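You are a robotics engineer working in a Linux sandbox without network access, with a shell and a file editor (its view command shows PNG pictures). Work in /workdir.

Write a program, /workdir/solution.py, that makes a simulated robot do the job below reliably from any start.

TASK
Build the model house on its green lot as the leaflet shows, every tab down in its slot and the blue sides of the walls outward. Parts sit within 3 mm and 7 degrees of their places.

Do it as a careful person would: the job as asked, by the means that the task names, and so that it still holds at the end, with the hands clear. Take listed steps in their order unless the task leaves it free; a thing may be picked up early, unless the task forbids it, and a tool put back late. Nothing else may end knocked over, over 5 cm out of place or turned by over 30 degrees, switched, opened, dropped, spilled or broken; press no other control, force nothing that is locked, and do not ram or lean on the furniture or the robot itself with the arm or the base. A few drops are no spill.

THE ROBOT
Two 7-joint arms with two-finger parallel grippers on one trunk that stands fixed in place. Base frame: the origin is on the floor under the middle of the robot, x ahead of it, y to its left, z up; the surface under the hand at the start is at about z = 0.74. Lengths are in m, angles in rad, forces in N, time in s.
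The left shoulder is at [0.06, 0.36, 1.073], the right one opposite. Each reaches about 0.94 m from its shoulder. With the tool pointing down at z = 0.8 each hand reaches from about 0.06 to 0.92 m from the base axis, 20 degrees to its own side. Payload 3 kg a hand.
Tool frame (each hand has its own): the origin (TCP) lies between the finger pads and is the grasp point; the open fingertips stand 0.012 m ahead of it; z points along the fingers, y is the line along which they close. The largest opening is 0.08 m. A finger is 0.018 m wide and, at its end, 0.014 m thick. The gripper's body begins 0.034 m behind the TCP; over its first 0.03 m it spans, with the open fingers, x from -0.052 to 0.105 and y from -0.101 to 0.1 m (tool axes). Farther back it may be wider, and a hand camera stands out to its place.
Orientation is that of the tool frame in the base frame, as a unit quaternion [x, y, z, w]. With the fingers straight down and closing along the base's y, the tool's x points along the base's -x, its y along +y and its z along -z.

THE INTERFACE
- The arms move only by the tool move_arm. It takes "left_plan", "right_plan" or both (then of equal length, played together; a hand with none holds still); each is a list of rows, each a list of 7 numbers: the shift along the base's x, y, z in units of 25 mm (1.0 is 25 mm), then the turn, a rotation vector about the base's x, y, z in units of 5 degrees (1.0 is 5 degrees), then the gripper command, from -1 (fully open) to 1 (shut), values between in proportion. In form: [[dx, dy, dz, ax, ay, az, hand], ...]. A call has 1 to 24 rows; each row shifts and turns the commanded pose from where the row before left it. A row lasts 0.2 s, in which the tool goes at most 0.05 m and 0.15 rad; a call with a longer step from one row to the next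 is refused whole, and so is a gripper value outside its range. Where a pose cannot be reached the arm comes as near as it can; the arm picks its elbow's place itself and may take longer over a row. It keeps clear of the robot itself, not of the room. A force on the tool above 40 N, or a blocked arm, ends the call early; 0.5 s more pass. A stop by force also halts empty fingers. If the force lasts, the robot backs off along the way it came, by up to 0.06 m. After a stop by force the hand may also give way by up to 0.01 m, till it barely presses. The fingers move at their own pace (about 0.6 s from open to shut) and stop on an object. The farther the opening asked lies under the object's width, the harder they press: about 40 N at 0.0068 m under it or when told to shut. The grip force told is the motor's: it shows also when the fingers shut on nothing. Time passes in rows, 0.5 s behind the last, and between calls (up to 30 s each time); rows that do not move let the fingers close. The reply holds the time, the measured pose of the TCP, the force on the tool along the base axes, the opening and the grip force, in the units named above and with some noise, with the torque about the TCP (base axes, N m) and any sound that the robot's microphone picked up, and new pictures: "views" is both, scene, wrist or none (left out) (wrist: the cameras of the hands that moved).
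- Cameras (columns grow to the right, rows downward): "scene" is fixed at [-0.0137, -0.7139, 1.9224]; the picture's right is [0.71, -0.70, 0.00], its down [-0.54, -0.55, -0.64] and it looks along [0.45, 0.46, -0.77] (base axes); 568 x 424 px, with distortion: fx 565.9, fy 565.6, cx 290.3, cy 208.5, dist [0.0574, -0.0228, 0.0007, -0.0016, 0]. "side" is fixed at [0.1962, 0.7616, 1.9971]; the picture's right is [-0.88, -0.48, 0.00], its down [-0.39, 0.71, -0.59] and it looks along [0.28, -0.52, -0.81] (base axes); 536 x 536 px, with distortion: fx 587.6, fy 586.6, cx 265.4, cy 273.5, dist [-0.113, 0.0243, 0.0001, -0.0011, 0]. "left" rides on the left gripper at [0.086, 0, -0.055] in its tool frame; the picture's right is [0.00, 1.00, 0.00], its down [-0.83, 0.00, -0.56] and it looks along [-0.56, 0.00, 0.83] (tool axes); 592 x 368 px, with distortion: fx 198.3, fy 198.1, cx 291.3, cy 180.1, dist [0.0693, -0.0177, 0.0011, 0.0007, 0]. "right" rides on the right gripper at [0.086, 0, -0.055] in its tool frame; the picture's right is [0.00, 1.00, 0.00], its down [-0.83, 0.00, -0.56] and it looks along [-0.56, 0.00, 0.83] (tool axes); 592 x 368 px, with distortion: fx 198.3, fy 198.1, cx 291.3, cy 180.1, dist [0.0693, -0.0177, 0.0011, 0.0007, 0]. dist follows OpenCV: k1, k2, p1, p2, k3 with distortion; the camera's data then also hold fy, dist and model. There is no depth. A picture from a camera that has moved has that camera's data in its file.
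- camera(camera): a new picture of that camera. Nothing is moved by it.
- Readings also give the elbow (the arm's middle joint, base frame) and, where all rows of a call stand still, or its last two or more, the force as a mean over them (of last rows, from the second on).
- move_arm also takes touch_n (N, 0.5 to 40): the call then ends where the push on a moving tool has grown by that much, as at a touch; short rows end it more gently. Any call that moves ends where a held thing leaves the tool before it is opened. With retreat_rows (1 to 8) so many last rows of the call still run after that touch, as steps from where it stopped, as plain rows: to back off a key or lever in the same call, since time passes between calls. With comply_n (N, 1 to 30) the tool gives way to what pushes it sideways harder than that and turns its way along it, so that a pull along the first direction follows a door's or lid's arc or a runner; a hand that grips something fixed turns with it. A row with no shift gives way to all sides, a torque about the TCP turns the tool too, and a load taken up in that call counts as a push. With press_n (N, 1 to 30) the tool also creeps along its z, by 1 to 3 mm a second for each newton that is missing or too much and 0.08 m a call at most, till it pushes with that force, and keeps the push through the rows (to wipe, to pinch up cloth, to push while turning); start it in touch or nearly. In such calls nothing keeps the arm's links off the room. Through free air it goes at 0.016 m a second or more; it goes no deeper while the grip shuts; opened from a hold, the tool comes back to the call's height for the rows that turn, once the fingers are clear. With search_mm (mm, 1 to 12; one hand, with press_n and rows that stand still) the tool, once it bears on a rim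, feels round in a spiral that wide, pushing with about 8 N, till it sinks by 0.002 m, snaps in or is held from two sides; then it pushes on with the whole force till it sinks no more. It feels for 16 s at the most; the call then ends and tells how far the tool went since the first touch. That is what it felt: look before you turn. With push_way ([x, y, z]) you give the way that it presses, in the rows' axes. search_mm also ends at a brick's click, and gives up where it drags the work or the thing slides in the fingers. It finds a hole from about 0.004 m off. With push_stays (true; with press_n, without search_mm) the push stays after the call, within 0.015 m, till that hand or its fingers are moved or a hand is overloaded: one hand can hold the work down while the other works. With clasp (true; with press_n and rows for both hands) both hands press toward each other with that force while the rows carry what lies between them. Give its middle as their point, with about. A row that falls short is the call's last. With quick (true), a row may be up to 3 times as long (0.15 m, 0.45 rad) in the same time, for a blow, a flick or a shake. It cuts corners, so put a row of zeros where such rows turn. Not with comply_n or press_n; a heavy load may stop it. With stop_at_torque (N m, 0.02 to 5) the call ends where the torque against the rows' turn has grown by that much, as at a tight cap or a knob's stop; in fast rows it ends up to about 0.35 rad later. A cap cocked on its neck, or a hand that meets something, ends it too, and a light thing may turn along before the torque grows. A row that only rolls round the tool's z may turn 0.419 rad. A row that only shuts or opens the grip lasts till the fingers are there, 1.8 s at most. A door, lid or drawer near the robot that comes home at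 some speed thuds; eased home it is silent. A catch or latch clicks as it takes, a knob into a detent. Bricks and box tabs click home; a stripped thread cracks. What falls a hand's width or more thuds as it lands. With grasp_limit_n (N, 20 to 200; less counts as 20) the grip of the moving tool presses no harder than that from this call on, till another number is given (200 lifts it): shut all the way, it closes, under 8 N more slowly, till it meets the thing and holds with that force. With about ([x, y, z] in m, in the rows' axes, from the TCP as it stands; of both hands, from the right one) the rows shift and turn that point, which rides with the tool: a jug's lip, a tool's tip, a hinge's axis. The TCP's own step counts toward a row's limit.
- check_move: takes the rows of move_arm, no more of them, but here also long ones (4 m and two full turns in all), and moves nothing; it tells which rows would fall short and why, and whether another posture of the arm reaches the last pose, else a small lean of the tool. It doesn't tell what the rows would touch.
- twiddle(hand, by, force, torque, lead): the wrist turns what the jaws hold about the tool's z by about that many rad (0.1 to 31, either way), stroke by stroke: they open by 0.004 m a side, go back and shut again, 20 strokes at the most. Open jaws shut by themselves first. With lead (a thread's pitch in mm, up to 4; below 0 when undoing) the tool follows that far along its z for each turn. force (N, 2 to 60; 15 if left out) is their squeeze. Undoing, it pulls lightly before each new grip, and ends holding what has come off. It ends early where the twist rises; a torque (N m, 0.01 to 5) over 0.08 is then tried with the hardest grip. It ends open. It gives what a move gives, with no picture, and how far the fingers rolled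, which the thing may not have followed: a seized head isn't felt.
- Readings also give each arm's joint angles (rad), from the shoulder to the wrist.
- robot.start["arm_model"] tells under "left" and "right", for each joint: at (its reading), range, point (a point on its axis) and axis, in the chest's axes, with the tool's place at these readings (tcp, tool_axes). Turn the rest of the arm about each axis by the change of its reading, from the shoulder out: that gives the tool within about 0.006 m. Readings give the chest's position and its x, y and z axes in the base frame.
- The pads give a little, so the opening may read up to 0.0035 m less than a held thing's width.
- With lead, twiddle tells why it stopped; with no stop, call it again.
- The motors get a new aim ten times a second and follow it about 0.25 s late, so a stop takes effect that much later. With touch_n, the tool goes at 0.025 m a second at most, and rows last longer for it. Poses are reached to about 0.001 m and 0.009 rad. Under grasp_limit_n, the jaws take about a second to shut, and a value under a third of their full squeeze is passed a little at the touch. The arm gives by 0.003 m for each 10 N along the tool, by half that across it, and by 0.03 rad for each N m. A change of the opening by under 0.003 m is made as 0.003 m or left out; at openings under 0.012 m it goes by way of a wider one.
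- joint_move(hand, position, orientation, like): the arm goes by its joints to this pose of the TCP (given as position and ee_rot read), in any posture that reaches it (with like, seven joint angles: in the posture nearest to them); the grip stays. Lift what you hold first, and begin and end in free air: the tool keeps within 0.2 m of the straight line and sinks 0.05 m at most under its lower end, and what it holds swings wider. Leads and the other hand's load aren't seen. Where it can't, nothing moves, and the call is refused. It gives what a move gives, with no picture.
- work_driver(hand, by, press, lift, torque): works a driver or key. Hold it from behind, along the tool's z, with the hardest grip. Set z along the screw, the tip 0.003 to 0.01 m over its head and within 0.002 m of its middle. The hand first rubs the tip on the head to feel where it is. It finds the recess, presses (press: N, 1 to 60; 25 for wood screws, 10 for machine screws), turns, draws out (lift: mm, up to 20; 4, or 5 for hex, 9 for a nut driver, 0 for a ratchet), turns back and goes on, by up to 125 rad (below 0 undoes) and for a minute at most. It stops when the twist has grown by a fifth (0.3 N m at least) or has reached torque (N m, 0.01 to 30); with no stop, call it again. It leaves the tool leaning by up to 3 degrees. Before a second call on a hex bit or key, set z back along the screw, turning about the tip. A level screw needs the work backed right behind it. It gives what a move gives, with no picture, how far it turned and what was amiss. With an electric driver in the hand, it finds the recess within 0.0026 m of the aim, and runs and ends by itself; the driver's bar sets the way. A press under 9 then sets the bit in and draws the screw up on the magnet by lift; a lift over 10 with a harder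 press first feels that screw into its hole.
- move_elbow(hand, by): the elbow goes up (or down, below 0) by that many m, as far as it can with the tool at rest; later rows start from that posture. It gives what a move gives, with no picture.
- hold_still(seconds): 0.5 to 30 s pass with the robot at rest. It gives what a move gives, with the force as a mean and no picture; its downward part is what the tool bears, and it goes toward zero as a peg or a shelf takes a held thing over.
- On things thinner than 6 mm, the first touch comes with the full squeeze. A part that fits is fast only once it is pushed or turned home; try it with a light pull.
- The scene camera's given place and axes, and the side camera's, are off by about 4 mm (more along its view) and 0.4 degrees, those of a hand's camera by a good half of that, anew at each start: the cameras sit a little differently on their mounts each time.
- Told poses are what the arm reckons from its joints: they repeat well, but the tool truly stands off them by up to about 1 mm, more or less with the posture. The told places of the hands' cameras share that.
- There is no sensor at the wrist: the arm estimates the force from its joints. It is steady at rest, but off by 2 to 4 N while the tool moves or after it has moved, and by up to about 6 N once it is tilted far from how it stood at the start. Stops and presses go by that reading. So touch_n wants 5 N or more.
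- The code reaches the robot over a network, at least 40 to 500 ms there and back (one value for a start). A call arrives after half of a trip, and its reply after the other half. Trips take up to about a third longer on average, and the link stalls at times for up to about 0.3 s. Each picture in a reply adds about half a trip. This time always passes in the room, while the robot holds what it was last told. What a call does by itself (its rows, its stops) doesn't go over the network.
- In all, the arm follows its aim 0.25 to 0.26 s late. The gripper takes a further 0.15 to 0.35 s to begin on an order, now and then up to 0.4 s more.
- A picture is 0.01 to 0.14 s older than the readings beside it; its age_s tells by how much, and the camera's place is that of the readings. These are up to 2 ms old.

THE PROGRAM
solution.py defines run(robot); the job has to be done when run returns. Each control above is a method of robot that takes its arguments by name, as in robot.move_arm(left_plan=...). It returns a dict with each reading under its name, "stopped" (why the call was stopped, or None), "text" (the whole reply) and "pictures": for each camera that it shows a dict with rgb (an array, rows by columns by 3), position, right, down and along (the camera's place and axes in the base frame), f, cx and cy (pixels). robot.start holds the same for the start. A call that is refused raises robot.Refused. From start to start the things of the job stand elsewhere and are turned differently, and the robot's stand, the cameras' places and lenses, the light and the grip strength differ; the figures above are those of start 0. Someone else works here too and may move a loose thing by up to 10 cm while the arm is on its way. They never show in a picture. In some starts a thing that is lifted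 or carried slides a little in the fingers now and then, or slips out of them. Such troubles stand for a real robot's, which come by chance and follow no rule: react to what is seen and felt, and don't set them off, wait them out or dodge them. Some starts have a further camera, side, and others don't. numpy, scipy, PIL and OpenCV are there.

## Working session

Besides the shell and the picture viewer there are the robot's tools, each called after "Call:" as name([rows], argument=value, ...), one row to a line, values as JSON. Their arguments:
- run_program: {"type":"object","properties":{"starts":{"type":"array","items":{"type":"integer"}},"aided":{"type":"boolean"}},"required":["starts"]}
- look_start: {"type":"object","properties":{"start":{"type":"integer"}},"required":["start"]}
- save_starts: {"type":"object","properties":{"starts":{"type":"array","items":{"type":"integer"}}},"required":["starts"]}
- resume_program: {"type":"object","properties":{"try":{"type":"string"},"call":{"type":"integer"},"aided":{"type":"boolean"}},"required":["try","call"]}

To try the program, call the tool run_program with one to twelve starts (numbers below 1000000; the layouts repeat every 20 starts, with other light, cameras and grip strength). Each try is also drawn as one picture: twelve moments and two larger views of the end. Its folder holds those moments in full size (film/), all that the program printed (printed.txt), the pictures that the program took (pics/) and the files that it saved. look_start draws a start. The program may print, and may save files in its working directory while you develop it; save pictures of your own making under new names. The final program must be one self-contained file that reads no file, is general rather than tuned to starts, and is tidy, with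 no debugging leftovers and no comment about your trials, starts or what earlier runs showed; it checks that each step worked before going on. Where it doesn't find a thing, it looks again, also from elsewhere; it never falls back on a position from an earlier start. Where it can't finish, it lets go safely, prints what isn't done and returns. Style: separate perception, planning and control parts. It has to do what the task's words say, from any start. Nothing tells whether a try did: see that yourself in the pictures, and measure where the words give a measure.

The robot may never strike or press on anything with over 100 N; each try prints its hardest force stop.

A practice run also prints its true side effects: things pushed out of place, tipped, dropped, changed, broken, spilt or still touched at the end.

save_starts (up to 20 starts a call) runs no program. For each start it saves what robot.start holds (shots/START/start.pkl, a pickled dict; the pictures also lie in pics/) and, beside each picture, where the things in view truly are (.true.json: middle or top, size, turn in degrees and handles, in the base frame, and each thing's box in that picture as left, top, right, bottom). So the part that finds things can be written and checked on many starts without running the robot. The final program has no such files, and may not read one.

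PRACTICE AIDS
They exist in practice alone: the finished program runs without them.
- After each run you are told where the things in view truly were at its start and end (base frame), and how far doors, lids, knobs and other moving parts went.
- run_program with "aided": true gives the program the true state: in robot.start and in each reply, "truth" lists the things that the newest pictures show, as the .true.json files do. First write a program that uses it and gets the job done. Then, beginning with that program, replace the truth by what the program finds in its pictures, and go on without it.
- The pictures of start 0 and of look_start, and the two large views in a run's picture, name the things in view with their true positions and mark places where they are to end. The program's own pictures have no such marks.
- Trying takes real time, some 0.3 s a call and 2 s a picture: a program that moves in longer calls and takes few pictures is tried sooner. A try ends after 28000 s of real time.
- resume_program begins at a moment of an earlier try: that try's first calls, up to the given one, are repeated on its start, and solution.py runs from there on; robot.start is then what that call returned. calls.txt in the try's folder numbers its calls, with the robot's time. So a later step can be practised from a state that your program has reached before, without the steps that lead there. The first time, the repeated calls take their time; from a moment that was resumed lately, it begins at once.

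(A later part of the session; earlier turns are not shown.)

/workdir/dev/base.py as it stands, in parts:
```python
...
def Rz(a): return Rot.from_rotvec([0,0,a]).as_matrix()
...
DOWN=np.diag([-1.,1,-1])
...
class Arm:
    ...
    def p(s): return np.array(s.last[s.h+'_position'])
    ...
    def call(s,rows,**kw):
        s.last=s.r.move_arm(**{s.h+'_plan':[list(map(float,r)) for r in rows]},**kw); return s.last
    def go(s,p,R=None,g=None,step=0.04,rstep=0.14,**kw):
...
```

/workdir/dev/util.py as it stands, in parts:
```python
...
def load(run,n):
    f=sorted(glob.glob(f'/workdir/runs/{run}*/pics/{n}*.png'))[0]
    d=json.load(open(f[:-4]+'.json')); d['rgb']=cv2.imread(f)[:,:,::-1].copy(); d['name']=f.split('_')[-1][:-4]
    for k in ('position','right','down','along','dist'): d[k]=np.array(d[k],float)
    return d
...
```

```bash
cd /workdir && ls . src dev runs && cat src/a_geometry.py
```

```text
.:
dev
pics
runs
shots
solution.py
src
start0
v

dev:
base.py
cal005.pkl
fixed0.pkl
fixed4.pkl
lotfit.py
ls.py
meas.py
sheet.py
util.py

runs:
002_start1
003_start0
004_start0
005_start0
005_start1
005_start4
006_start0
006_start4
007_start0
007_start1
007_start10
007_start11
007_start2
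007_start3
007_start4
007_start5
007_start6
007_start7
007_start8
007_start9

src:
a_geometry.py
"""Builds the model house on its lot with two arms.

Sections: geometry, the kit, perception, planning, control, the job.
Poses are 4 x 4 matrices in the base frame, in metres; shapes are written in millimetres.
"""
import itertools

import cv2
import numpy as np
from scipy.spatial import ConvexHull
from scipy.spatial.transform import Rotation

cv2.setNumThreads(1)

# =============================================================================================
# Geometry
# =============================================================================================

MM = 0.001
DEG = np.pi / 180
EX, EY, EZ = np.eye(3)


def unit(v):
    v = np.asarray(v, float)
    return v / np.maximum(np.linalg.norm(v, axis=-1, keepdims=True), 1e-12)


def pose(rotation=None, position=None):
    T = np.eye(4)
    if rotation is not None:
        T[:3, :3] = rotation
    if position is not None:
        T[:3, 3] = position
    return T


def shift(*vector):
    return pose(position=np.hstack(vector))


def turn(axis, angle=1.0):
    return pose(cv2.Rodrigues(np.asarray(axis, float) * angle)[0])


def inverse(T):
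    return pose(T[:3, :3].T, -T[:3, :3].T @ T[:3, 3])


def apply(T, points):
    return points @ T[:3, :3].T + T[:3, 3]


def rotvec(R):
    return Rotation.from_matrix(R[:3, :3]).as_rotvec()


def angle_between(A, B):
    return np.arccos(np.clip(((A[:3, :3] * B[:3, :3]).sum() - 1) / 2, -1, 1))


def distance_between(A, B):
    return np.linalg.norm(A[:3, 3] - B[:3, 3])


def heading(T):
    return np.arctan2(T[1, 0], T[0, 0])


def flat_pose(x, y, z, yaw):
    return shift(x, y, z) @ turn(EZ, yaw)


def nudge(T, step):
    """The pose shifted by step[:3] and turned about its own origin by step[3:]."""
    return pose(turn(step[3:])[:3, :3] @ T[:3, :3], T[:3, 3] + step[:3])


def difference(A, B):
    """The step that nudges B into A."""
    return np.r_[A[:3, 3] - B[:3, 3], rotvec(A[:3, :3] @ B[:3, :3].T)]


def between(A, B, stride, swing):
    """Poses on the straight way from A (left out) to B, at most stride and swing apart."""
    step = difference(B, A)
    count = int(max(1, np.ceil(np.linalg.norm(step[:3]) / stride), np.ceil(np.linalg.norm(step[3:]) / swing)))
    return [nudge(A, step * (k + 1) / count) for k in range(count)]


def along_line(a, b, spacing):
    count = max(1, int(round(np.linalg.norm(b - a) / spacing)))
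    return a + (np.arange(count)[:, None] + 0.5) / count * (b - a)


class Solid:
    """A convex polyhedron, given by its corners in millimetres."""

    def __init__(self, corners, paint=None, rounded=False):
        hull = ConvexHull(np.asarray(corners, float) * MM)
        self.points = hull.points[hull.vertices]
        self.rounded = rounded
        planes = []
        for plane in hull.equations:
            if not planes or np.abs(np.array(planes) - plane).max(1).min() > 1e-6:
                planes.append(plane)
        self.planes = np.array(planes)
        self.faces, self.sides = [], {}
        for k, plane in enumerate(self.planes):
            ring = np.flatnonzero(np.abs(self.points @ plane[:3] + plane[3]) < 1e-7)
            spokes = self.points[ring] - self.points[ring].mean(0)
            ring = ring[np.argsort(np.arctan2(spokes @ np.cross(plane[:3], spokes[0]), spokes @ spokes[0]))]
            self.faces.append(ring)
            for a, b in zip(ring, np.roll(ring, -1)):
                self.sides.setdefault((min(a, b), max(a, b)), []).append(k)
        self.paints = [paint(plane[:3]) if callable(paint) else paint for plane in self.planes]

    def wire(self, spacing):
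        """Corners and points along the edges."""
        lines = [along_line(self.points[a], self.points[b], spacing) for a, b in self.sides
                 if np.linalg.norm(self.points[a] - self.points[b]) > spacing]
        return np.vstack([self.points] + lines)


class Body:
    """A union of convex solids, for tests of clearance and of sight."""

    def __init__(self, solids, spacing=5 * MM):
        self.solids = solids
        self.planes = np.vstack([s.planes for s in solids]).astype(np.float32)
        self.firsts = np.cumsum([0] + [len(s.planes) for s in solids[:-1]])
        self.corners = np.vstack([s.points for s in solids])
        self.wire = np.vstack([s.wire(spacing) for s in solids])
        self.low, self.high = self.corners.min(0), self.corners.max(0)
        self.middle = (self.low + self.high) / 2
        self.radius = np.linalg.norm(self.corners - self.middle, axis=1).max()

    def heights(self, points):
        return self.planes[:, :3] @ points.T.astype(np.float32) + self.planes[:, 3:]

    def distance(self, points):
        """Signed distance of points (in the body's frame) from it; never overestimated."""
        return np.maximum.reduceat(self.heights(points), self.firsts).min(0)

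    def nearest(self, points, within):
        near = ((points > self.low - within) & (points < self.high + within)).all(1)
        return min(within, self.distance(points[near]).min()) if near.any() else within

    def hides(self, points, eye, slack=0.25 * MM):
        """Which points the body hides from the eye (both in the body's frame)."""
        start = self.heights(points) + slack
        fall = start - (self.heights(eye[None]) + slack)
        crossing = start / np.where(np.abs(fall) < 1e-9, 1e-9, fall)
        enter = np.maximum.reduceat(np.where(fall > -1e-9, crossing, 0), self.firsts)
        leave = np.minimum.reduceat(np.where(fall > -1e-9, 1, crossing), self.firsts)
        return (np.maximum(enter, 0) < np.minimum(leave, 1)).any(0)


def gap(body_a, pose_a, body_b, pose_b, within=0.03):
    """Clearance between two placed bodies, told up to `within`; below zero where they overlap."""
    relative = inverse(pose_b) @ pose_a
    middle = apply(relative, body_a.middle)
    if np.linalg.norm(middle - np.clip(middle, body_b.low, body_b.high)) > body_a.radius + within:
        return within
    return min(body_b.nearest(apply(relative, body_a.wire), within),
               body_a.nearest(apply(inverse(relative), body_b.wire), within))


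def box(x, y, z):
    """Corners of a box; each argument is a span or a half-width."""
    return list(itertools.product(*[(-s, s) if np.isscalar(s) else s for s in (x, y, z)]))


def slab(outline, y):
    """Corners of an outline in the x-z plane, drawn out along y."""
    return [(x, side, z) for x, z in outline for side in ((-y, y) if np.isscalar(y) else y)]


def lathe(profile, sides=16):
    """Corners of a profile of (radius, height) pairs, spun about z."""
    angles = np.arange(sides) * 2 * np.pi / sides
    return [(r * np.cos(a), r * np.sin(a), z) for r, z in profile for a in angles]
```

```bash
cd /workdir && cat solution.py && cat dev/util.py dev/sheet.py dev/ls.py dev/lotfit.py dev/meas.py
```

```text
import numpy as np, cv2, pickle, time
from scipy.spatial.transform import Rotation as Rot

def Rz(a): return Rot.from_rotvec([0,0,a]).as_matrix()
def Ry(a): return Rot.from_rotvec([0,a,0]).as_matrix()
def Rx(a): return Rot.from_rotvec([a,0,0]).as_matrix()
DOWN=np.diag([-1.,1,-1])
CAM_POS=np.array([0.086,0,-0.055]); CAM_AX=np.array([[0,1,0],[-0.8263,0,-0.5631],[-0.5631,0,0.8263]]).T
class Arm:
    def __init__(s,robot,hand):
        s.r=robot; s.h=hand; s.last=robot.start; s.g=-1.0
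    @property
    def p(s): return np.array(s.last[s.h+'_position'])
    @property
    def R(s): return Rot.from_quat(s.last[s.h+'_ee_rot']).as_matrix()
    def call(s,rows,**kw):
        s.last=s.r.move_arm(**{s.h+'_plan':[list(map(float,r)) for r in rows]},**kw); return s.last
    def go(s,p,R=None,g=None,step=0.04,rstep=0.14,**kw):
        if g is not None: s.g=g
        R=s.R if R is None else R
        d=np.array(p)-s.p; w=Rot.from_matrix(R@s.R.T).as_rotvec()
        n=int(max(1,np.ceil(np.linalg.norm(d)/step),np.ceil(np.linalg.norm(w)/rstep)))
        row=list(d/n/0.025)+list(w/n/np.radians(5))+[s.g]
        while n>0:
            k=min(n,24); r=s.call([row]*k,**kw); n-=k
            if r['stopped']: print('stopped',r['stopped']); break
        return r
    def look(s,campos,yaw,pitch):
        R=Rz(np.radians(yaw))@Ry(-np.radians(pitch-34.27))@DOWN
        p=np.array(campos)-R@CAM_POS
        s.go(p,R)
        print('look',s.h,np.round(s.p-p,4),round(np.degrees(Rot.from_matrix(R@s.R.T).magnitude()),2), s.last[s.h+'_joint angles'])
        return s.r.camera(camera=s.h)
import os,socket
LOG=[]
def keep(tag,r):
    for n,p in r['pictures'].items():
        p=dict(p); p['rgb']=cv2.imencode('.png',p['rgb'])[1]
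        LOG.append((tag,n,{k:v for k,v in r.items() if k not in('pictures','text','truth')},p))
def tool(cam,yaw,pitch):
    R=Rz(np.radians(yaw))@Ry(-np.radians(pitch-34.27))@DOWN
    return np.array(cam)-R@CAM_POS,R
def aim(target,dist,yaw,pitch,below=0.2):
    R=Rz(np.radians(yaw))@Ry(-np.radians(pitch-34.27))@DOWN
    ax=R@CAM_AX
    cam=np.array(target)-dist*(ax[:,2]*np.cos(below)-ax[:,1]*np.sin(below))
    return cam-R@CAM_POS,R
def both(robot,last,goals,tag=None):
    st={}
    for h,(p,R) in goals.items():
        st[h]=(np.array(p)-last[h+'_position'],Rot.from_matrix(R@Rot.from_quat(last[h+'_ee_rot']).as_matrix().T).as_rotvec())
    n=int(min(23,max(max(1,np.ceil(np.linalg.norm(d)/.045),np.ceil(np.linalg.norm(w)/.145)) for d,w in st.values())))
    r=robot.move_arm(**{h+'_plan':[list(d/n/.025)+list(w/n/np.radians(5))+[-1]]*n+[[0]*6+[-1]] for h,(d,w) in st.items()},**({'views':'wrist'} if tag else {}))
    if r['stopped']: print(r['stopped'])
    if tag: keep(tag,r)
    return r
def run(robot):
    t0=time.time(); r=robot.start; TT=r['truth']; T={t['name']:t for t in TT}
    for x,y in ((.42,.2),(.62,.2),(.62,.45),(.42,.45)):
        r=both(robot,r,{'left':tool([x,y,1.1],0,28),'right':tool([x,-y,1.1],0,28)},'survey')
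    c=np.array(T['model lot']['centre']); c[2]=.76
    park={'left':([.45,.45,1.1],DOWN),'right':([.45,-.45,1.1],DOWN)}
    for h,s in(('left',1),('right',-1)):
        for yaw,pitch,d in ((70*s,30,.22),(-20*s,50,.3),(-105*s,30,.22)):
            r=both(robot,r,{h:aim(c,d,yaw,pitch)},'cal')
        r=both(robot,r,{h:park[h]})
    w=T['window wall']
    for yaw in(-40,40): r=both(robot,r,{'left':aim(w['centre'],.22,w['yaw']+yaw,35)},'rack')
    r=both(robot,r,{'left':park['left']})
    for t in TT[9:]:
        p=t['centre']; a=np.degrees(np.arctan2(p[1]+.36,p[0]-.06))
        for yaw in(-45,45):
            q,R=aim(p[:2]+[.76],.22,a+yaw,35 if p[0]<.78 else 48); q[2]=max(q[2],.89)
            r=both(robot,r,{'right':(q,R)},t['name'])
    pickle.dump((TT,robot.start['arm_model'],LOG),open('log.pkl','wb'))
    print(socket.gethostname(),os.cpu_count(),os.getcwd(),round(time.time()-t0),round(time.process_time(),1))
import json,glob,cv2,numpy as np
def load(run,n):
    f=sorted(glob.glob(f'/workdir/runs/{run}*/pics/{n}*.png'))[0]
    d=json.load(open(f[:-4]+'.json')); d['rgb']=cv2.imread(f)[:,:,::-1].copy(); d['name']=f.split('_')[-1][:-4]
    for k in ('position','right','down','along','dist'): d[k]=np.array(d[k],float)
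    return d
def proj(d,X):
    R=np.array([d['right'],d['down'],d['along']]); c=(X-d['position'])@R.T
    x=c[...,0]/c[...,2]; y=c[...,1]/c[...,2]; k1,k2,p1,p2,k3=d['dist']; r=x*x+y*y; f=1+k1*r+k2*r*r
    return np.stack([d['f']*(x*f+2*p1*x*y+p2*(r+2*x*x))+d['cx'],d['fy']*(y*f+p1*(r+2*y*y)+2*p2*x*y)+d['cy']],-1)
def rect(d,o,u,v,ur,vr,res,grid=10):
    a=np.arange(ur[0],ur[1],res); b=np.arange(vr[1],vr[0],-res)
    A,B=np.meshgrid(a,b); X=np.array(o)+A[...,None]*1e-3*np.array(u)+B[...,None]*1e-3*np.array(v)
    p=proj(d,X).astype(np.float32); im=cv2.remap(d['rgb'],p[...,0],p[...,1],cv2.INTER_CUBIC)[:,:,::-1].copy()
    if grid:
        ov=im.copy()
        for g in range(int(np.ceil(ur[0]/grid))*grid,int(ur[1]),grid):
            x=int(round((g-ur[0])/res)); cv2.line(ov,(x,0),(x,im.shape[0]),(0,255,255),1); 
            if g%(2*grid)==0: cv2.putText(im,str(g),(x+1,12),0,0.4,(0,0,255),1)
        for g in range(int(np.ceil(vr[0]/grid))*grid,int(vr[1]),grid):
            y=int(round((vr[1]-g)/res)); cv2.line(ov,(0,y),(im.shape[1],y),(0,255,255),1)
            if g%(2*grid)==0: cv2.putText(im,str(g),(1,y-1),0,0.4,(0,0,255),1)
        im=cv2.addWeighted(im,0.75,ov,0.25,0)
    return im
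import cv2,numpy as np,sys,glob
# usage: sheet.py run cols scale flip n1 n2 ...
run,cols,sc,flip=sys.argv[1],int(sys.argv[2]),float(sys.argv[3]),int(sys.argv[4])
ims=[]
for n in sys.argv[5:]:
    f=sorted(glob.glob(f'runs/{run}*/pics/{n}*.png'))[0]
    im=cv2.imread(f)
    if flip: im=im[::-1,::-1]
    im=cv2.resize(im,(int(592*sc),int(368*sc)),interpolation=cv2.INTER_CUBIC)
    cv2.putText(im,n,(5,20),0,0.6,(0,255,255),2); ims.append(im)
while len(ims)%cols: ims.append(ims[0]*0)
cv2.imwrite('v/a.png',np.vstack([np.hstack(ims[i:i+cols]) for i in range(0,len(ims),cols)]))
import pickle,cv2,numpy as np,sys
# ls.py logfile cols scale idx...
L=pickle.load(open(sys.argv[1],'rb')); cols=int(sys.argv[2]); sc=float(sys.argv[3]); ims=[]
for i in map(int,sys.argv[4:]):
    im=cv2.resize(list(L[i][2].values())[0]['rgb'][::-1,::-1,::-1],None,fx=sc,fy=sc,interpolation=cv2.INTER_CUBIC); cv2.putText(im,f'{i} {L[i][0]}',(5,18),0,.6,(0,255,255),2); ims.append(im)
while len(ims)%cols: ims.append(ims[0]*0)
cv2.imwrite('v/a.png',np.vstack([np.hstack(ims[i:i+cols]) for i in range(0,len(ims),cols)]))
import pickle,numpy as np,cv2,sys
from scipy.spatial.transform import Rotation as Rot
from scipy.optimize import least_squares
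CAM_POS=np.array([0.086,0,-0.055]); CAM_AX=np.array([[0,1,0],[-0.8263,0,-0.5631],[-0.5631,0,0.8263]]).T
rects={'hall':(-10,30,100,7),'c1':(-42,57,22,7),'c2':(22,57,22,7),'c3':(-42,3,22,7),'c4':(22,3,22,7),'win':(-10,82,122,7),'d1':(-55,-22,50,7),'d2':(35,-22,50,7),
'g1':(-97,30,7,80),'g2':(77,30,7,80),'chim':(91,30,13,19),'porch':(-45,-37.5,29,13),'sign':(-115,-71,29,9),'fence':(31,-89,80,6),'path':(-45,-76.5,24,57),'top':(0,0,300,210)}
for k in ('c1','c2','c3','c4'): rects[k]=rects[k][:2]+(7,22)
holes={'h1':(-128,71,4.3),'h2':(-128,23,4.3),'h3':(119,-60,4.3)}
def model(m):
    P=[];N=[];i=0
    for k in rects:
        cx,cy,w,h=m[i:i+4];i+=4; w0,h0=rects[k][2:]
        s=-1 if k in('path','top') else 1
        for sg in(-1,1):
            for t in np.linspace(-.5,.5,max(1,int(w0/6))+2)[1:-1]:
                if k=='path' and sg<0: continue
                P.append((cx+t*w,cy+sg*h/2));N.append((0,sg,k=='top',s))
            for t in np.linspace(-.5,.5,max(1,int(h0/6))+2)[1:-1]: P.append((cx+sg*w/2,cy+t*h));N.append((sg,0,k=='top',s))
    for k in holes:
        cx,cy,r=m[i:i+3];i+=3
        for a in np.arange(8)*np.pi/4: P.append((cx+r*np.cos(a),cy+r*np.sin(a)));N.append((np.cos(a),np.sin(a),0,1))
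    return np.c_[np.array(P)*1e-3,np.zeros(len(P))],np.array(N,float)
m0=np.concatenate([np.array(v,float) for v in list(rects.values())+list(holes.values())])
def proj(d,X,off,intr):
    R=np.array([d['right'],d['down'],d['along']]); c=((X-d['position'])@R.T-off[:3]*1e-3)@Rot.from_rotvec(off[3:]*1e-3).as_matrix()
    x=c[...,0]/c[...,2]; y=c[...,1]/c[...,2]; k1,k2,p1,p2,k3=d['dist']; k1=k1+intr[4]*1e-3; r=x*x+y*y; f=1+k1*r+k2*r*r
    return np.stack([(d['f']+intr[0])*(x*f+2*p1*x*y+p2*(r+2*x*x))+d['cx']+intr[2],(d['fy']+intr[1])*(y*f+p1*(r+2*y*y)+2*p2*x*y)+d['cy']+intr[3]],-1)
runs=[('0',[566,73,760.5,12]),('1',[676,4,760.5,-81]),('4',[622,37,760.5,-176])]
V=[]
for ri,(s,p) in enumerate(runs):
    L=pickle.load(open(f'/workdir/runs/005_start{s}/log.pkl','rb'))
    for i in range(24):
        d=list(L[i][1].values())[0]; g=cv2.GaussianBlur(d['rgb'].astype(np.float32).mean(2),(0,0),0.6)
        d['gx']=cv2.Scharr(g,-1,1,0)/32; d['gy']=cv2.Scharr(g,-1,0,1)/32; d['run']=ri; d['h']=i//12; V.append(d)
mask=np.zeros((368,592),np.uint8); cv2.fillPoly(mask,[np.array([(50,368),(168,230),(222,230),(222,300),(150,342),(430,342),(358,300),(358,230),(415,230),(540,368)])],1); mask[338:]=1; mask[:3]=1; mask[:,:3]=1; mask[:,-3:]=1
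nm=len(m0)
x=np.concatenate([m0]+[np.array(p,float) for s,p in runs]+[np.zeros(36),np.zeros(5),np.zeros(len(V)*6)])
def unpack(x): return x[:nm],x[nm:nm+12].reshape(3,4),x[nm+12:nm+48].reshape(3,2,6),x[nm+48:nm+53],x[nm+53:].reshape(-1,6)
def world(P,p): return Rot.from_rotvec([0,0,np.radians(p[3])]).apply(P)+p[:3]*1e-3
def measure(x,reach):
    m,ps,offs,intr,vo=unpack(x); P,N=model(m); M=[]
    for vi,d in enumerate(V):
        o=offs[d['run'],d['h']]+vo[vi]; uv=proj(d,world(P,ps[d['run']]),o,intr)
        T=np.c_[-N[:,1],N[:,0],0*N[:,0]]; t=proj(d,world(P+T*1e-4,ps[d['run']]),o,intr)-uv; n=np.c_[t[:,1],-t[:,0]]; n/=np.linalg.norm(n,axis=1)[:,None]
        oo=proj(d,world(P+np.c_[N[:,:2],0*N[:,0]]*1e-4,ps[d['run']]),o,intr)-uv; n*=np.sign((n*oo).sum(1))[:,None]
        ok=(uv[:,0]>3)&(uv[:,0]<588)&(uv[:,1]>3)&(uv[:,1]<340); ok[ok]&=mask[uv[ok,1].astype(int),uv[ok,0].astype(int)]==0; ok&=N[:,2]==0
        s=np.arange(-reach,reach+.01,.5); q=(uv[:,None]+s[None,:,None]*n[:,None]).astype(np.float32)
        G=(cv2.remap(d['gx'],q[...,0],q[...,1],cv2.INTER_CUBIC)*n[:,:1]+cv2.remap(d['gy'],q[...,0],q[...,1],cv2.INTER_CUBIC)*n[:,1:])*N[:,3:]
        j=G.argmax(1); ok&=(j>0)&(j<len(s)-1)&(G.max(1)>6); j=j.clip(1,len(s)-2); r=np.arange(len(j)); a,b,c=G[r,j-1],G[r,j],G[r,j+1]
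        e=s[j]+.25*(a-c)/np.minimum(a-2*b+c,-1e-6)
        M.append((np.where(ok)[0],(uv+e[:,None]*n)[ok],n[ok]))
    return M
def solve(x,M,free_m,free_i,vs):
    def res(x):
        m,ps,offs,intr,vo=unpack(x); P,N=model(m); out=[]
        for vi,(d,(i,q,n)) in enumerate(zip(V,M)): out.append(((proj(d,world(P[i],ps[d['run']]),offs[d['run'],d['h']]+vo[vi],intr)-q)*n).sum(1))
        return np.concatenate(out)
    view=np.concatenate([np.full(len(m[0]),i) for i,m in enumerate(M)])
    for it in range(2):
        r=res(x); J=np.zeros((len(r),len(x)),np.float32)
        for k in range(nm+53):
            if k<nm and not free_m: continue
            y=x.copy(); y[k]+=1e-3; J[:,k]=(res(y)-r)*1e3
        for k in range(6):
            y=x.copy(); y[nm+53+k::6]+=1e-3; J[np.arange(len(r)),nm+53+6*view+k]=(res(y)-r)*1e3
        w=1/(1+(r/.5)**2)/0.3**2
        sig=np.concatenate([np.full(nm,3.),np.full(12,50.),np.tile([3,3,3,6,6,6],6),np.full(5,3. if free_i else 1e-4),np.tile([vs,vs,vs,vs*2,vs*2,vs*2],len(V))]); x0=np.concatenate([m0,x[nm:nm+12],np.zeros(len(x)-nm-12)])
        H=(J.T*w.astype(np.float32))@J+np.diag(1/sig**2); x=x-np.linalg.solve(H,J.T@(w*r)+(x-x0)/sig**2)
    r=res(x); print('n',len(r),'med',np.median(abs(r)).round(3),'p90',np.percentile(abs(r),90).round(3)); return x
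np.set_printoptions(precision=2,suppress=True,linewidth=150)
for reach,fm,fi,vs in((4,0,0,.01),(3,0,0,.01),(3,1,0,.01),(2,1,0,.01),(2,1,1,.01),(2,1,1,.3)):
    x=solve(x,measure(x,reach),fm,fi,vs)
m,ps,offs,intr,vo=unpack(x); i=0
for k in rects: print(k,m[i:i+4],end='; '); i+=4
print(m[i:]); print(ps); print(offs.reshape(-1,6)); print('intr',intr); print(vo.std(0))
pickle.dump((ps,offs,intr),open('/workdir/dev/cal005.pkl','wb'))
import sys,pickle; sys.path.insert(0,'/workdir/dev')
import numpy as np,cv2
from scipy.spatial.transform import Rotation as Rot
from util import rect
src=open('/workdir/dev/lotfit.py').read()
def calibrate(log,p):
    s=src.replace("runs=[('0',[566,73,760.5,12]),('1',[676,4,760.5,-81]),('4',[622,37,760.5,-176])]",f"runs=[('{log}',{p})]*3").replace("f'/workdir/runs/005_start{s}/log.pkl'","s").replace("range(24)","range(12 if ri==0 else 0)").replace("L[i][1].values","L[i][2].values").replace("i//12","i//6").replace("V.append(d)","d['cx']-=.5; d['cy']-=.5; V.append(d)")
    s=s.replace("'hall':(-10,30,100,7)","'hall':(-10,30,100,6)").replace("(-45,-37.5,29,13)","(-45,-38,28,12)").replace("(-115,-71,29,9)","(-114,-72,28,8)").replace("(31,-89,80,6)","(30,-90,80,5)").replace("(91,30,13,19)","(90.5,30,12,18)").replace("122,7","120,6").replace("50,7","50,6").replace("7,80","6,80").replace("(7,22)","(6,22)").replace("(-128,71,4.3)","(-128,70,4)").replace("(-128,23,4.3)","(-128,22,4)").replace("(119,-60,4.3)","(120,-60,4)")
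    s=s[:s.index('for reach,fm')]+"for reach in (4,3,2,2): x=solve(x,measure(x,reach),0,0,.01)\nout=unpack(x)"
    g={}; exec(s,g); print(g['out'][1][0],g['out'][2][0]); return g['out'][2][0]
def fixed(log,offs):
    L=pickle.load(open(log,'rb')); out=[]
    for tag,rd,pics,tr in L:
        n,d=list(pics.items())[0]; d=dict(d); o=offs[int(n=='right')]; R=np.array([d['right'],d['down'],d['along']]).T
        d['position']=d['position']+R@o[:3]*1e-3; R=R@Rot.from_rotvec(o[3:]*1e-3).as_matrix(); d['right'],d['down'],d['along']=R.T; d['cx']-=.5; d['cy']-=.5
        out.append((tag,rd,d,tr))
    return out
if __name__=='__main__':
    for s,p in (('0',[566,73,761,11.7]),('4',[622,37,761,-176.1])):
        log=f'/workdir/runs/006_start{s}/log.pkl'; pickle.dump(fixed(log,calibrate(log,p)),open(f'/workdir/dev/fixed{s}.pkl','wb'))
```

View /workdir/start0/pics/000_side.png

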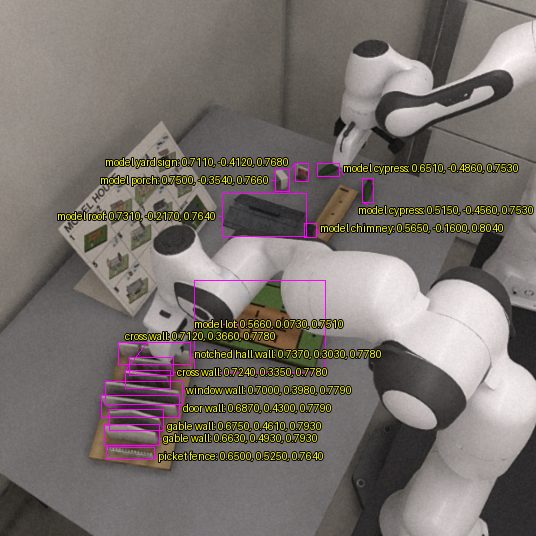

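```bash
cd /workdir && cat > dev/s7.py <<'E'
import pickle,cv2,numpy as np,sys
# s7.py start cols scale idx...
TT,AM,L=pickle.load(open(f'/workdir/runs/007_start{sys.argv[1]}/log.pkl','rb')); cols=int(sys.argv[2]); sc=float(sys.argv[3]); ims=[]
for i in map(int,sys.argv[4:]):
    im=cv2.resize(cv2.imdecode(L[i][3]['rgb'],1)[::-1,::-1,::-1],None,fx=sc,fy=sc,interpolation=cv2.INTER_CUBIC); cv2.putText(im,f'{i} {L[i][0]}',(5,18),0,.6,(0,255,255),2); ims.append(im)
while len(ims)%cols: ims.append(ims[0]*0)
cv2.imwrite('/workdir/v/a.png',np.vstack([np.hstack(ims[i:i+cols]) for i in range(0,len(ims),cols)]))
E
python dev/s7.py 0 2 1 0 1 2 3 8 14 16 18
```

```text
(no output)
```

View /workdir/v/a.png

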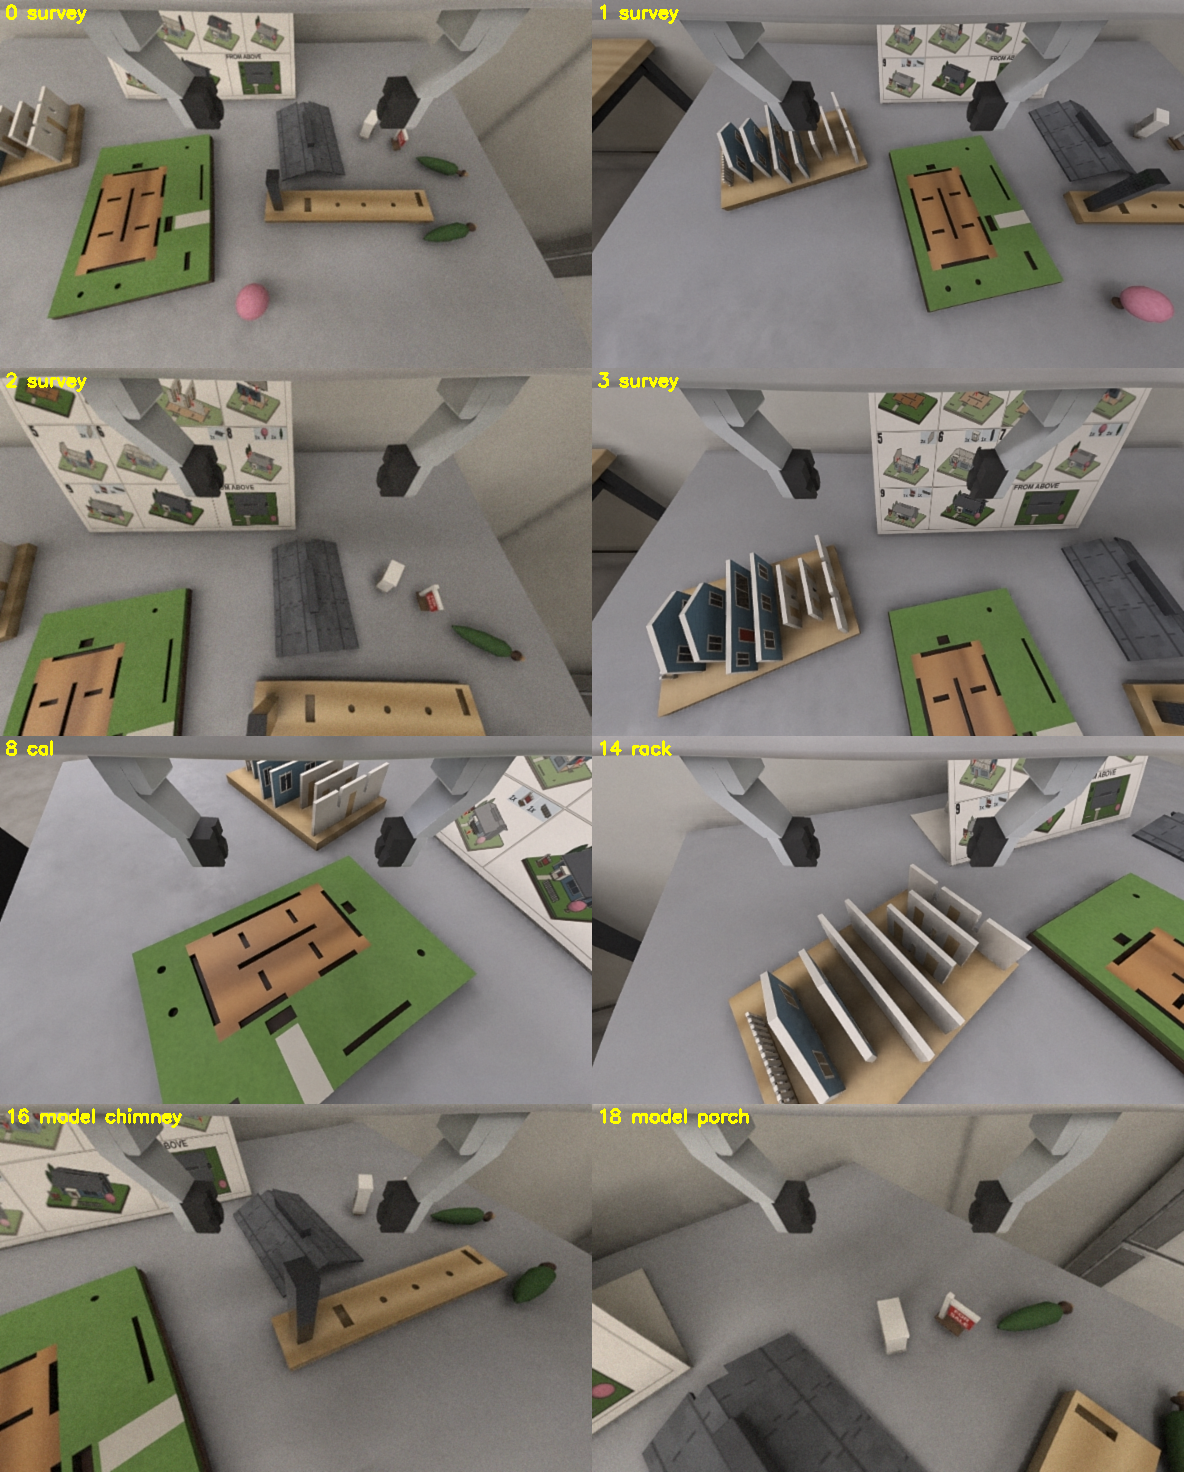

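```bash
cd /workdir && cp solution.py dev/collect.py && python - <<'E'
import pickle,json,glob,numpy as np
ps,offs,intr=pickle.load(open('dev/cal005.pkl','rb')); print(ps)
TT,AM,L=pickle.load(open('runs/007_start4/log.pkl','rb'))
for t in TT[:3]+TT[9:11]: print(t)
print(AM['left'])
E
cat dev/base.py > solution.py; cat >> solution.py <<'E'

def run(robot):
    T={t['name']:t for t in robot.start['truth']}
    a=Arm(robot,'left'); w=T['notched hall wall']; c=np.array(w['centre']); yaw=np.radians(w['yaw'])
    R=Rz(yaw)@DOWN; top=c[2]+0.030
    a.go([c[0],c[1],top+.05],R,g=0.45); a.go([c[0],c[1],top+.02],R); a.go([c[0],c[1],top-.008],R,step=.01)
    r=a.call([[0]*6+[1]]); a.g=1; print('w',r['left_gripper_width'],a.p-[c[0],c[1],top])
    dz=a.p[2]-(top-.052)
    a.go(a.p+[0,0,.03],step=.01); a.go(a.p+[0,0,.03])
    ly=np.radians(-176.1); H=np.array([.622,.037,.7613])+Rz(ly)@[-.010,.030,0]
    R=Rz(ly+np.pi)@DOWN; G=H+[0,0,dz]
    a.go(G+[0,0,.05],R)
    for ox,oy in ((0,3),(0,2),(0,-2),(0,1.2),(0,-1.2),(3,0),(-3,0),(2,0),(-2,0),(0,0)):
        o=Rz(ly)@[ox*1e-3,oy*1e-3,0]
        a.go(G+o+[0,0,.02],R,step=.01); a.go(G+o+[0,0,.012],R,step=.005); p0=a.p; f0=np.array(a.last['left_force'])
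        r=a.call([[0,0,-.002/.025,0,0,0,1]]*7,touch_n=12)
        print((ox,oy),np.round(Rz(-ly)@(p0-G)*1e3,1),np.round(Rz(-ly)@(a.p-G)*1e3,1),np.round(np.array(r['left_force'])-f0,1),r['left_wrist_torque'],str(r['stopped'])[:30],[l for l in r['text'].split('\n') if 'ound' in l or 'click' in l])
        r=a.go(a.p+[0,0,.012],step=.002)
    print(r['text'][:700])
    robot.camera(camera='left')
E
```

```text
[[ 565.90590788   73.36572754  761.63111973   11.6814048 ]
 [ 676.17382205    3.81770041  761.66578665  -80.6778508 ]
 [ 622.23129425   37.39994075  761.75128365 -176.13175798]]
{'name': 'model lot', 'centre': [0.622, 0.037, 0.751], 'size': [0.304, 0.214, 0.022], 'yaw': -176.0, 'tilt': 0, 'foot_top_z': [0.74, 0.761]}
{'name': 'notched hall wall', 'centre': [0.547, 0.268, 0.778], 'size': [0.167, 0.006, 0.06], 'yaw': 8.0, 'tilt': 0, 'foot_top_z': [0.748, 0.808]}
{'name': 'cross wall', 'centre': [0.542, 0.302, 0.778], 'size': [0.097, 0.006, 0.06], 'yaw': 8.0, 'tilt': 0, 'foot_top_z': [0.748, 0.808]}
{'name': 'model chimney', 'centre': [0.574, -0.145, 0.804], 'size': [0.018, 0.024, 0.112], 'yaw': -89.0, 'tilt': 0, 'foot_top_z': [0.748, 0.86]}
{'name': 'model porch', 'centre': [0.757, -0.113, 0.766], 'size': [0.042, 0.022, 0.053], 'yaw': 163.0, 'tilt': 0, 'foot_top_z': [0.74, 0.793]}
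{'at': [0.09739, 0.11153, -0.00628, 2.10661, 0.00122, 0.92293, 0.09041], 'range': [[-2.86234, 2.86234], [-1.72788, 1.72788], [-2.86234, 2.86234], [0.10472, 3.03687], [-2.86234, 2.86234], [-0.57596, 3.12414], [-3.64774, 2.07694]], 'point': [[0.06, 0.36, 0.0], [0.06, 0.36, 0.0], [0.095, 0.3566, 0.314], [0.1767, 0.3491, 0.3049], [0.5312, 0.3169, 0.139], [0.5312, 0.3169, 0.139], [0.6189, 0.3089, 0.0321]], 'axis': [[0.0, 0.0, -1.0], [0.0972, 0.9953, 0.0], [-0.1108, 0.0108, -0.9938], [0.091, 0.9959, 0.0007], [-0.7944, 0.0721, 0.6032], [0.0903, 0.9959, -0.0002], [-0.0003, 0.0002, 1.0]], 'slides': [False, False, False, False, False, False, False], 'tcp': [0.6189, 0.3089, -0.0679], 'tool_axes': [[-1.0, 0.0, -0.0003], [0.0, 1.0, -0.0002], [0.0003, -0.0002, -1.0]]}
```

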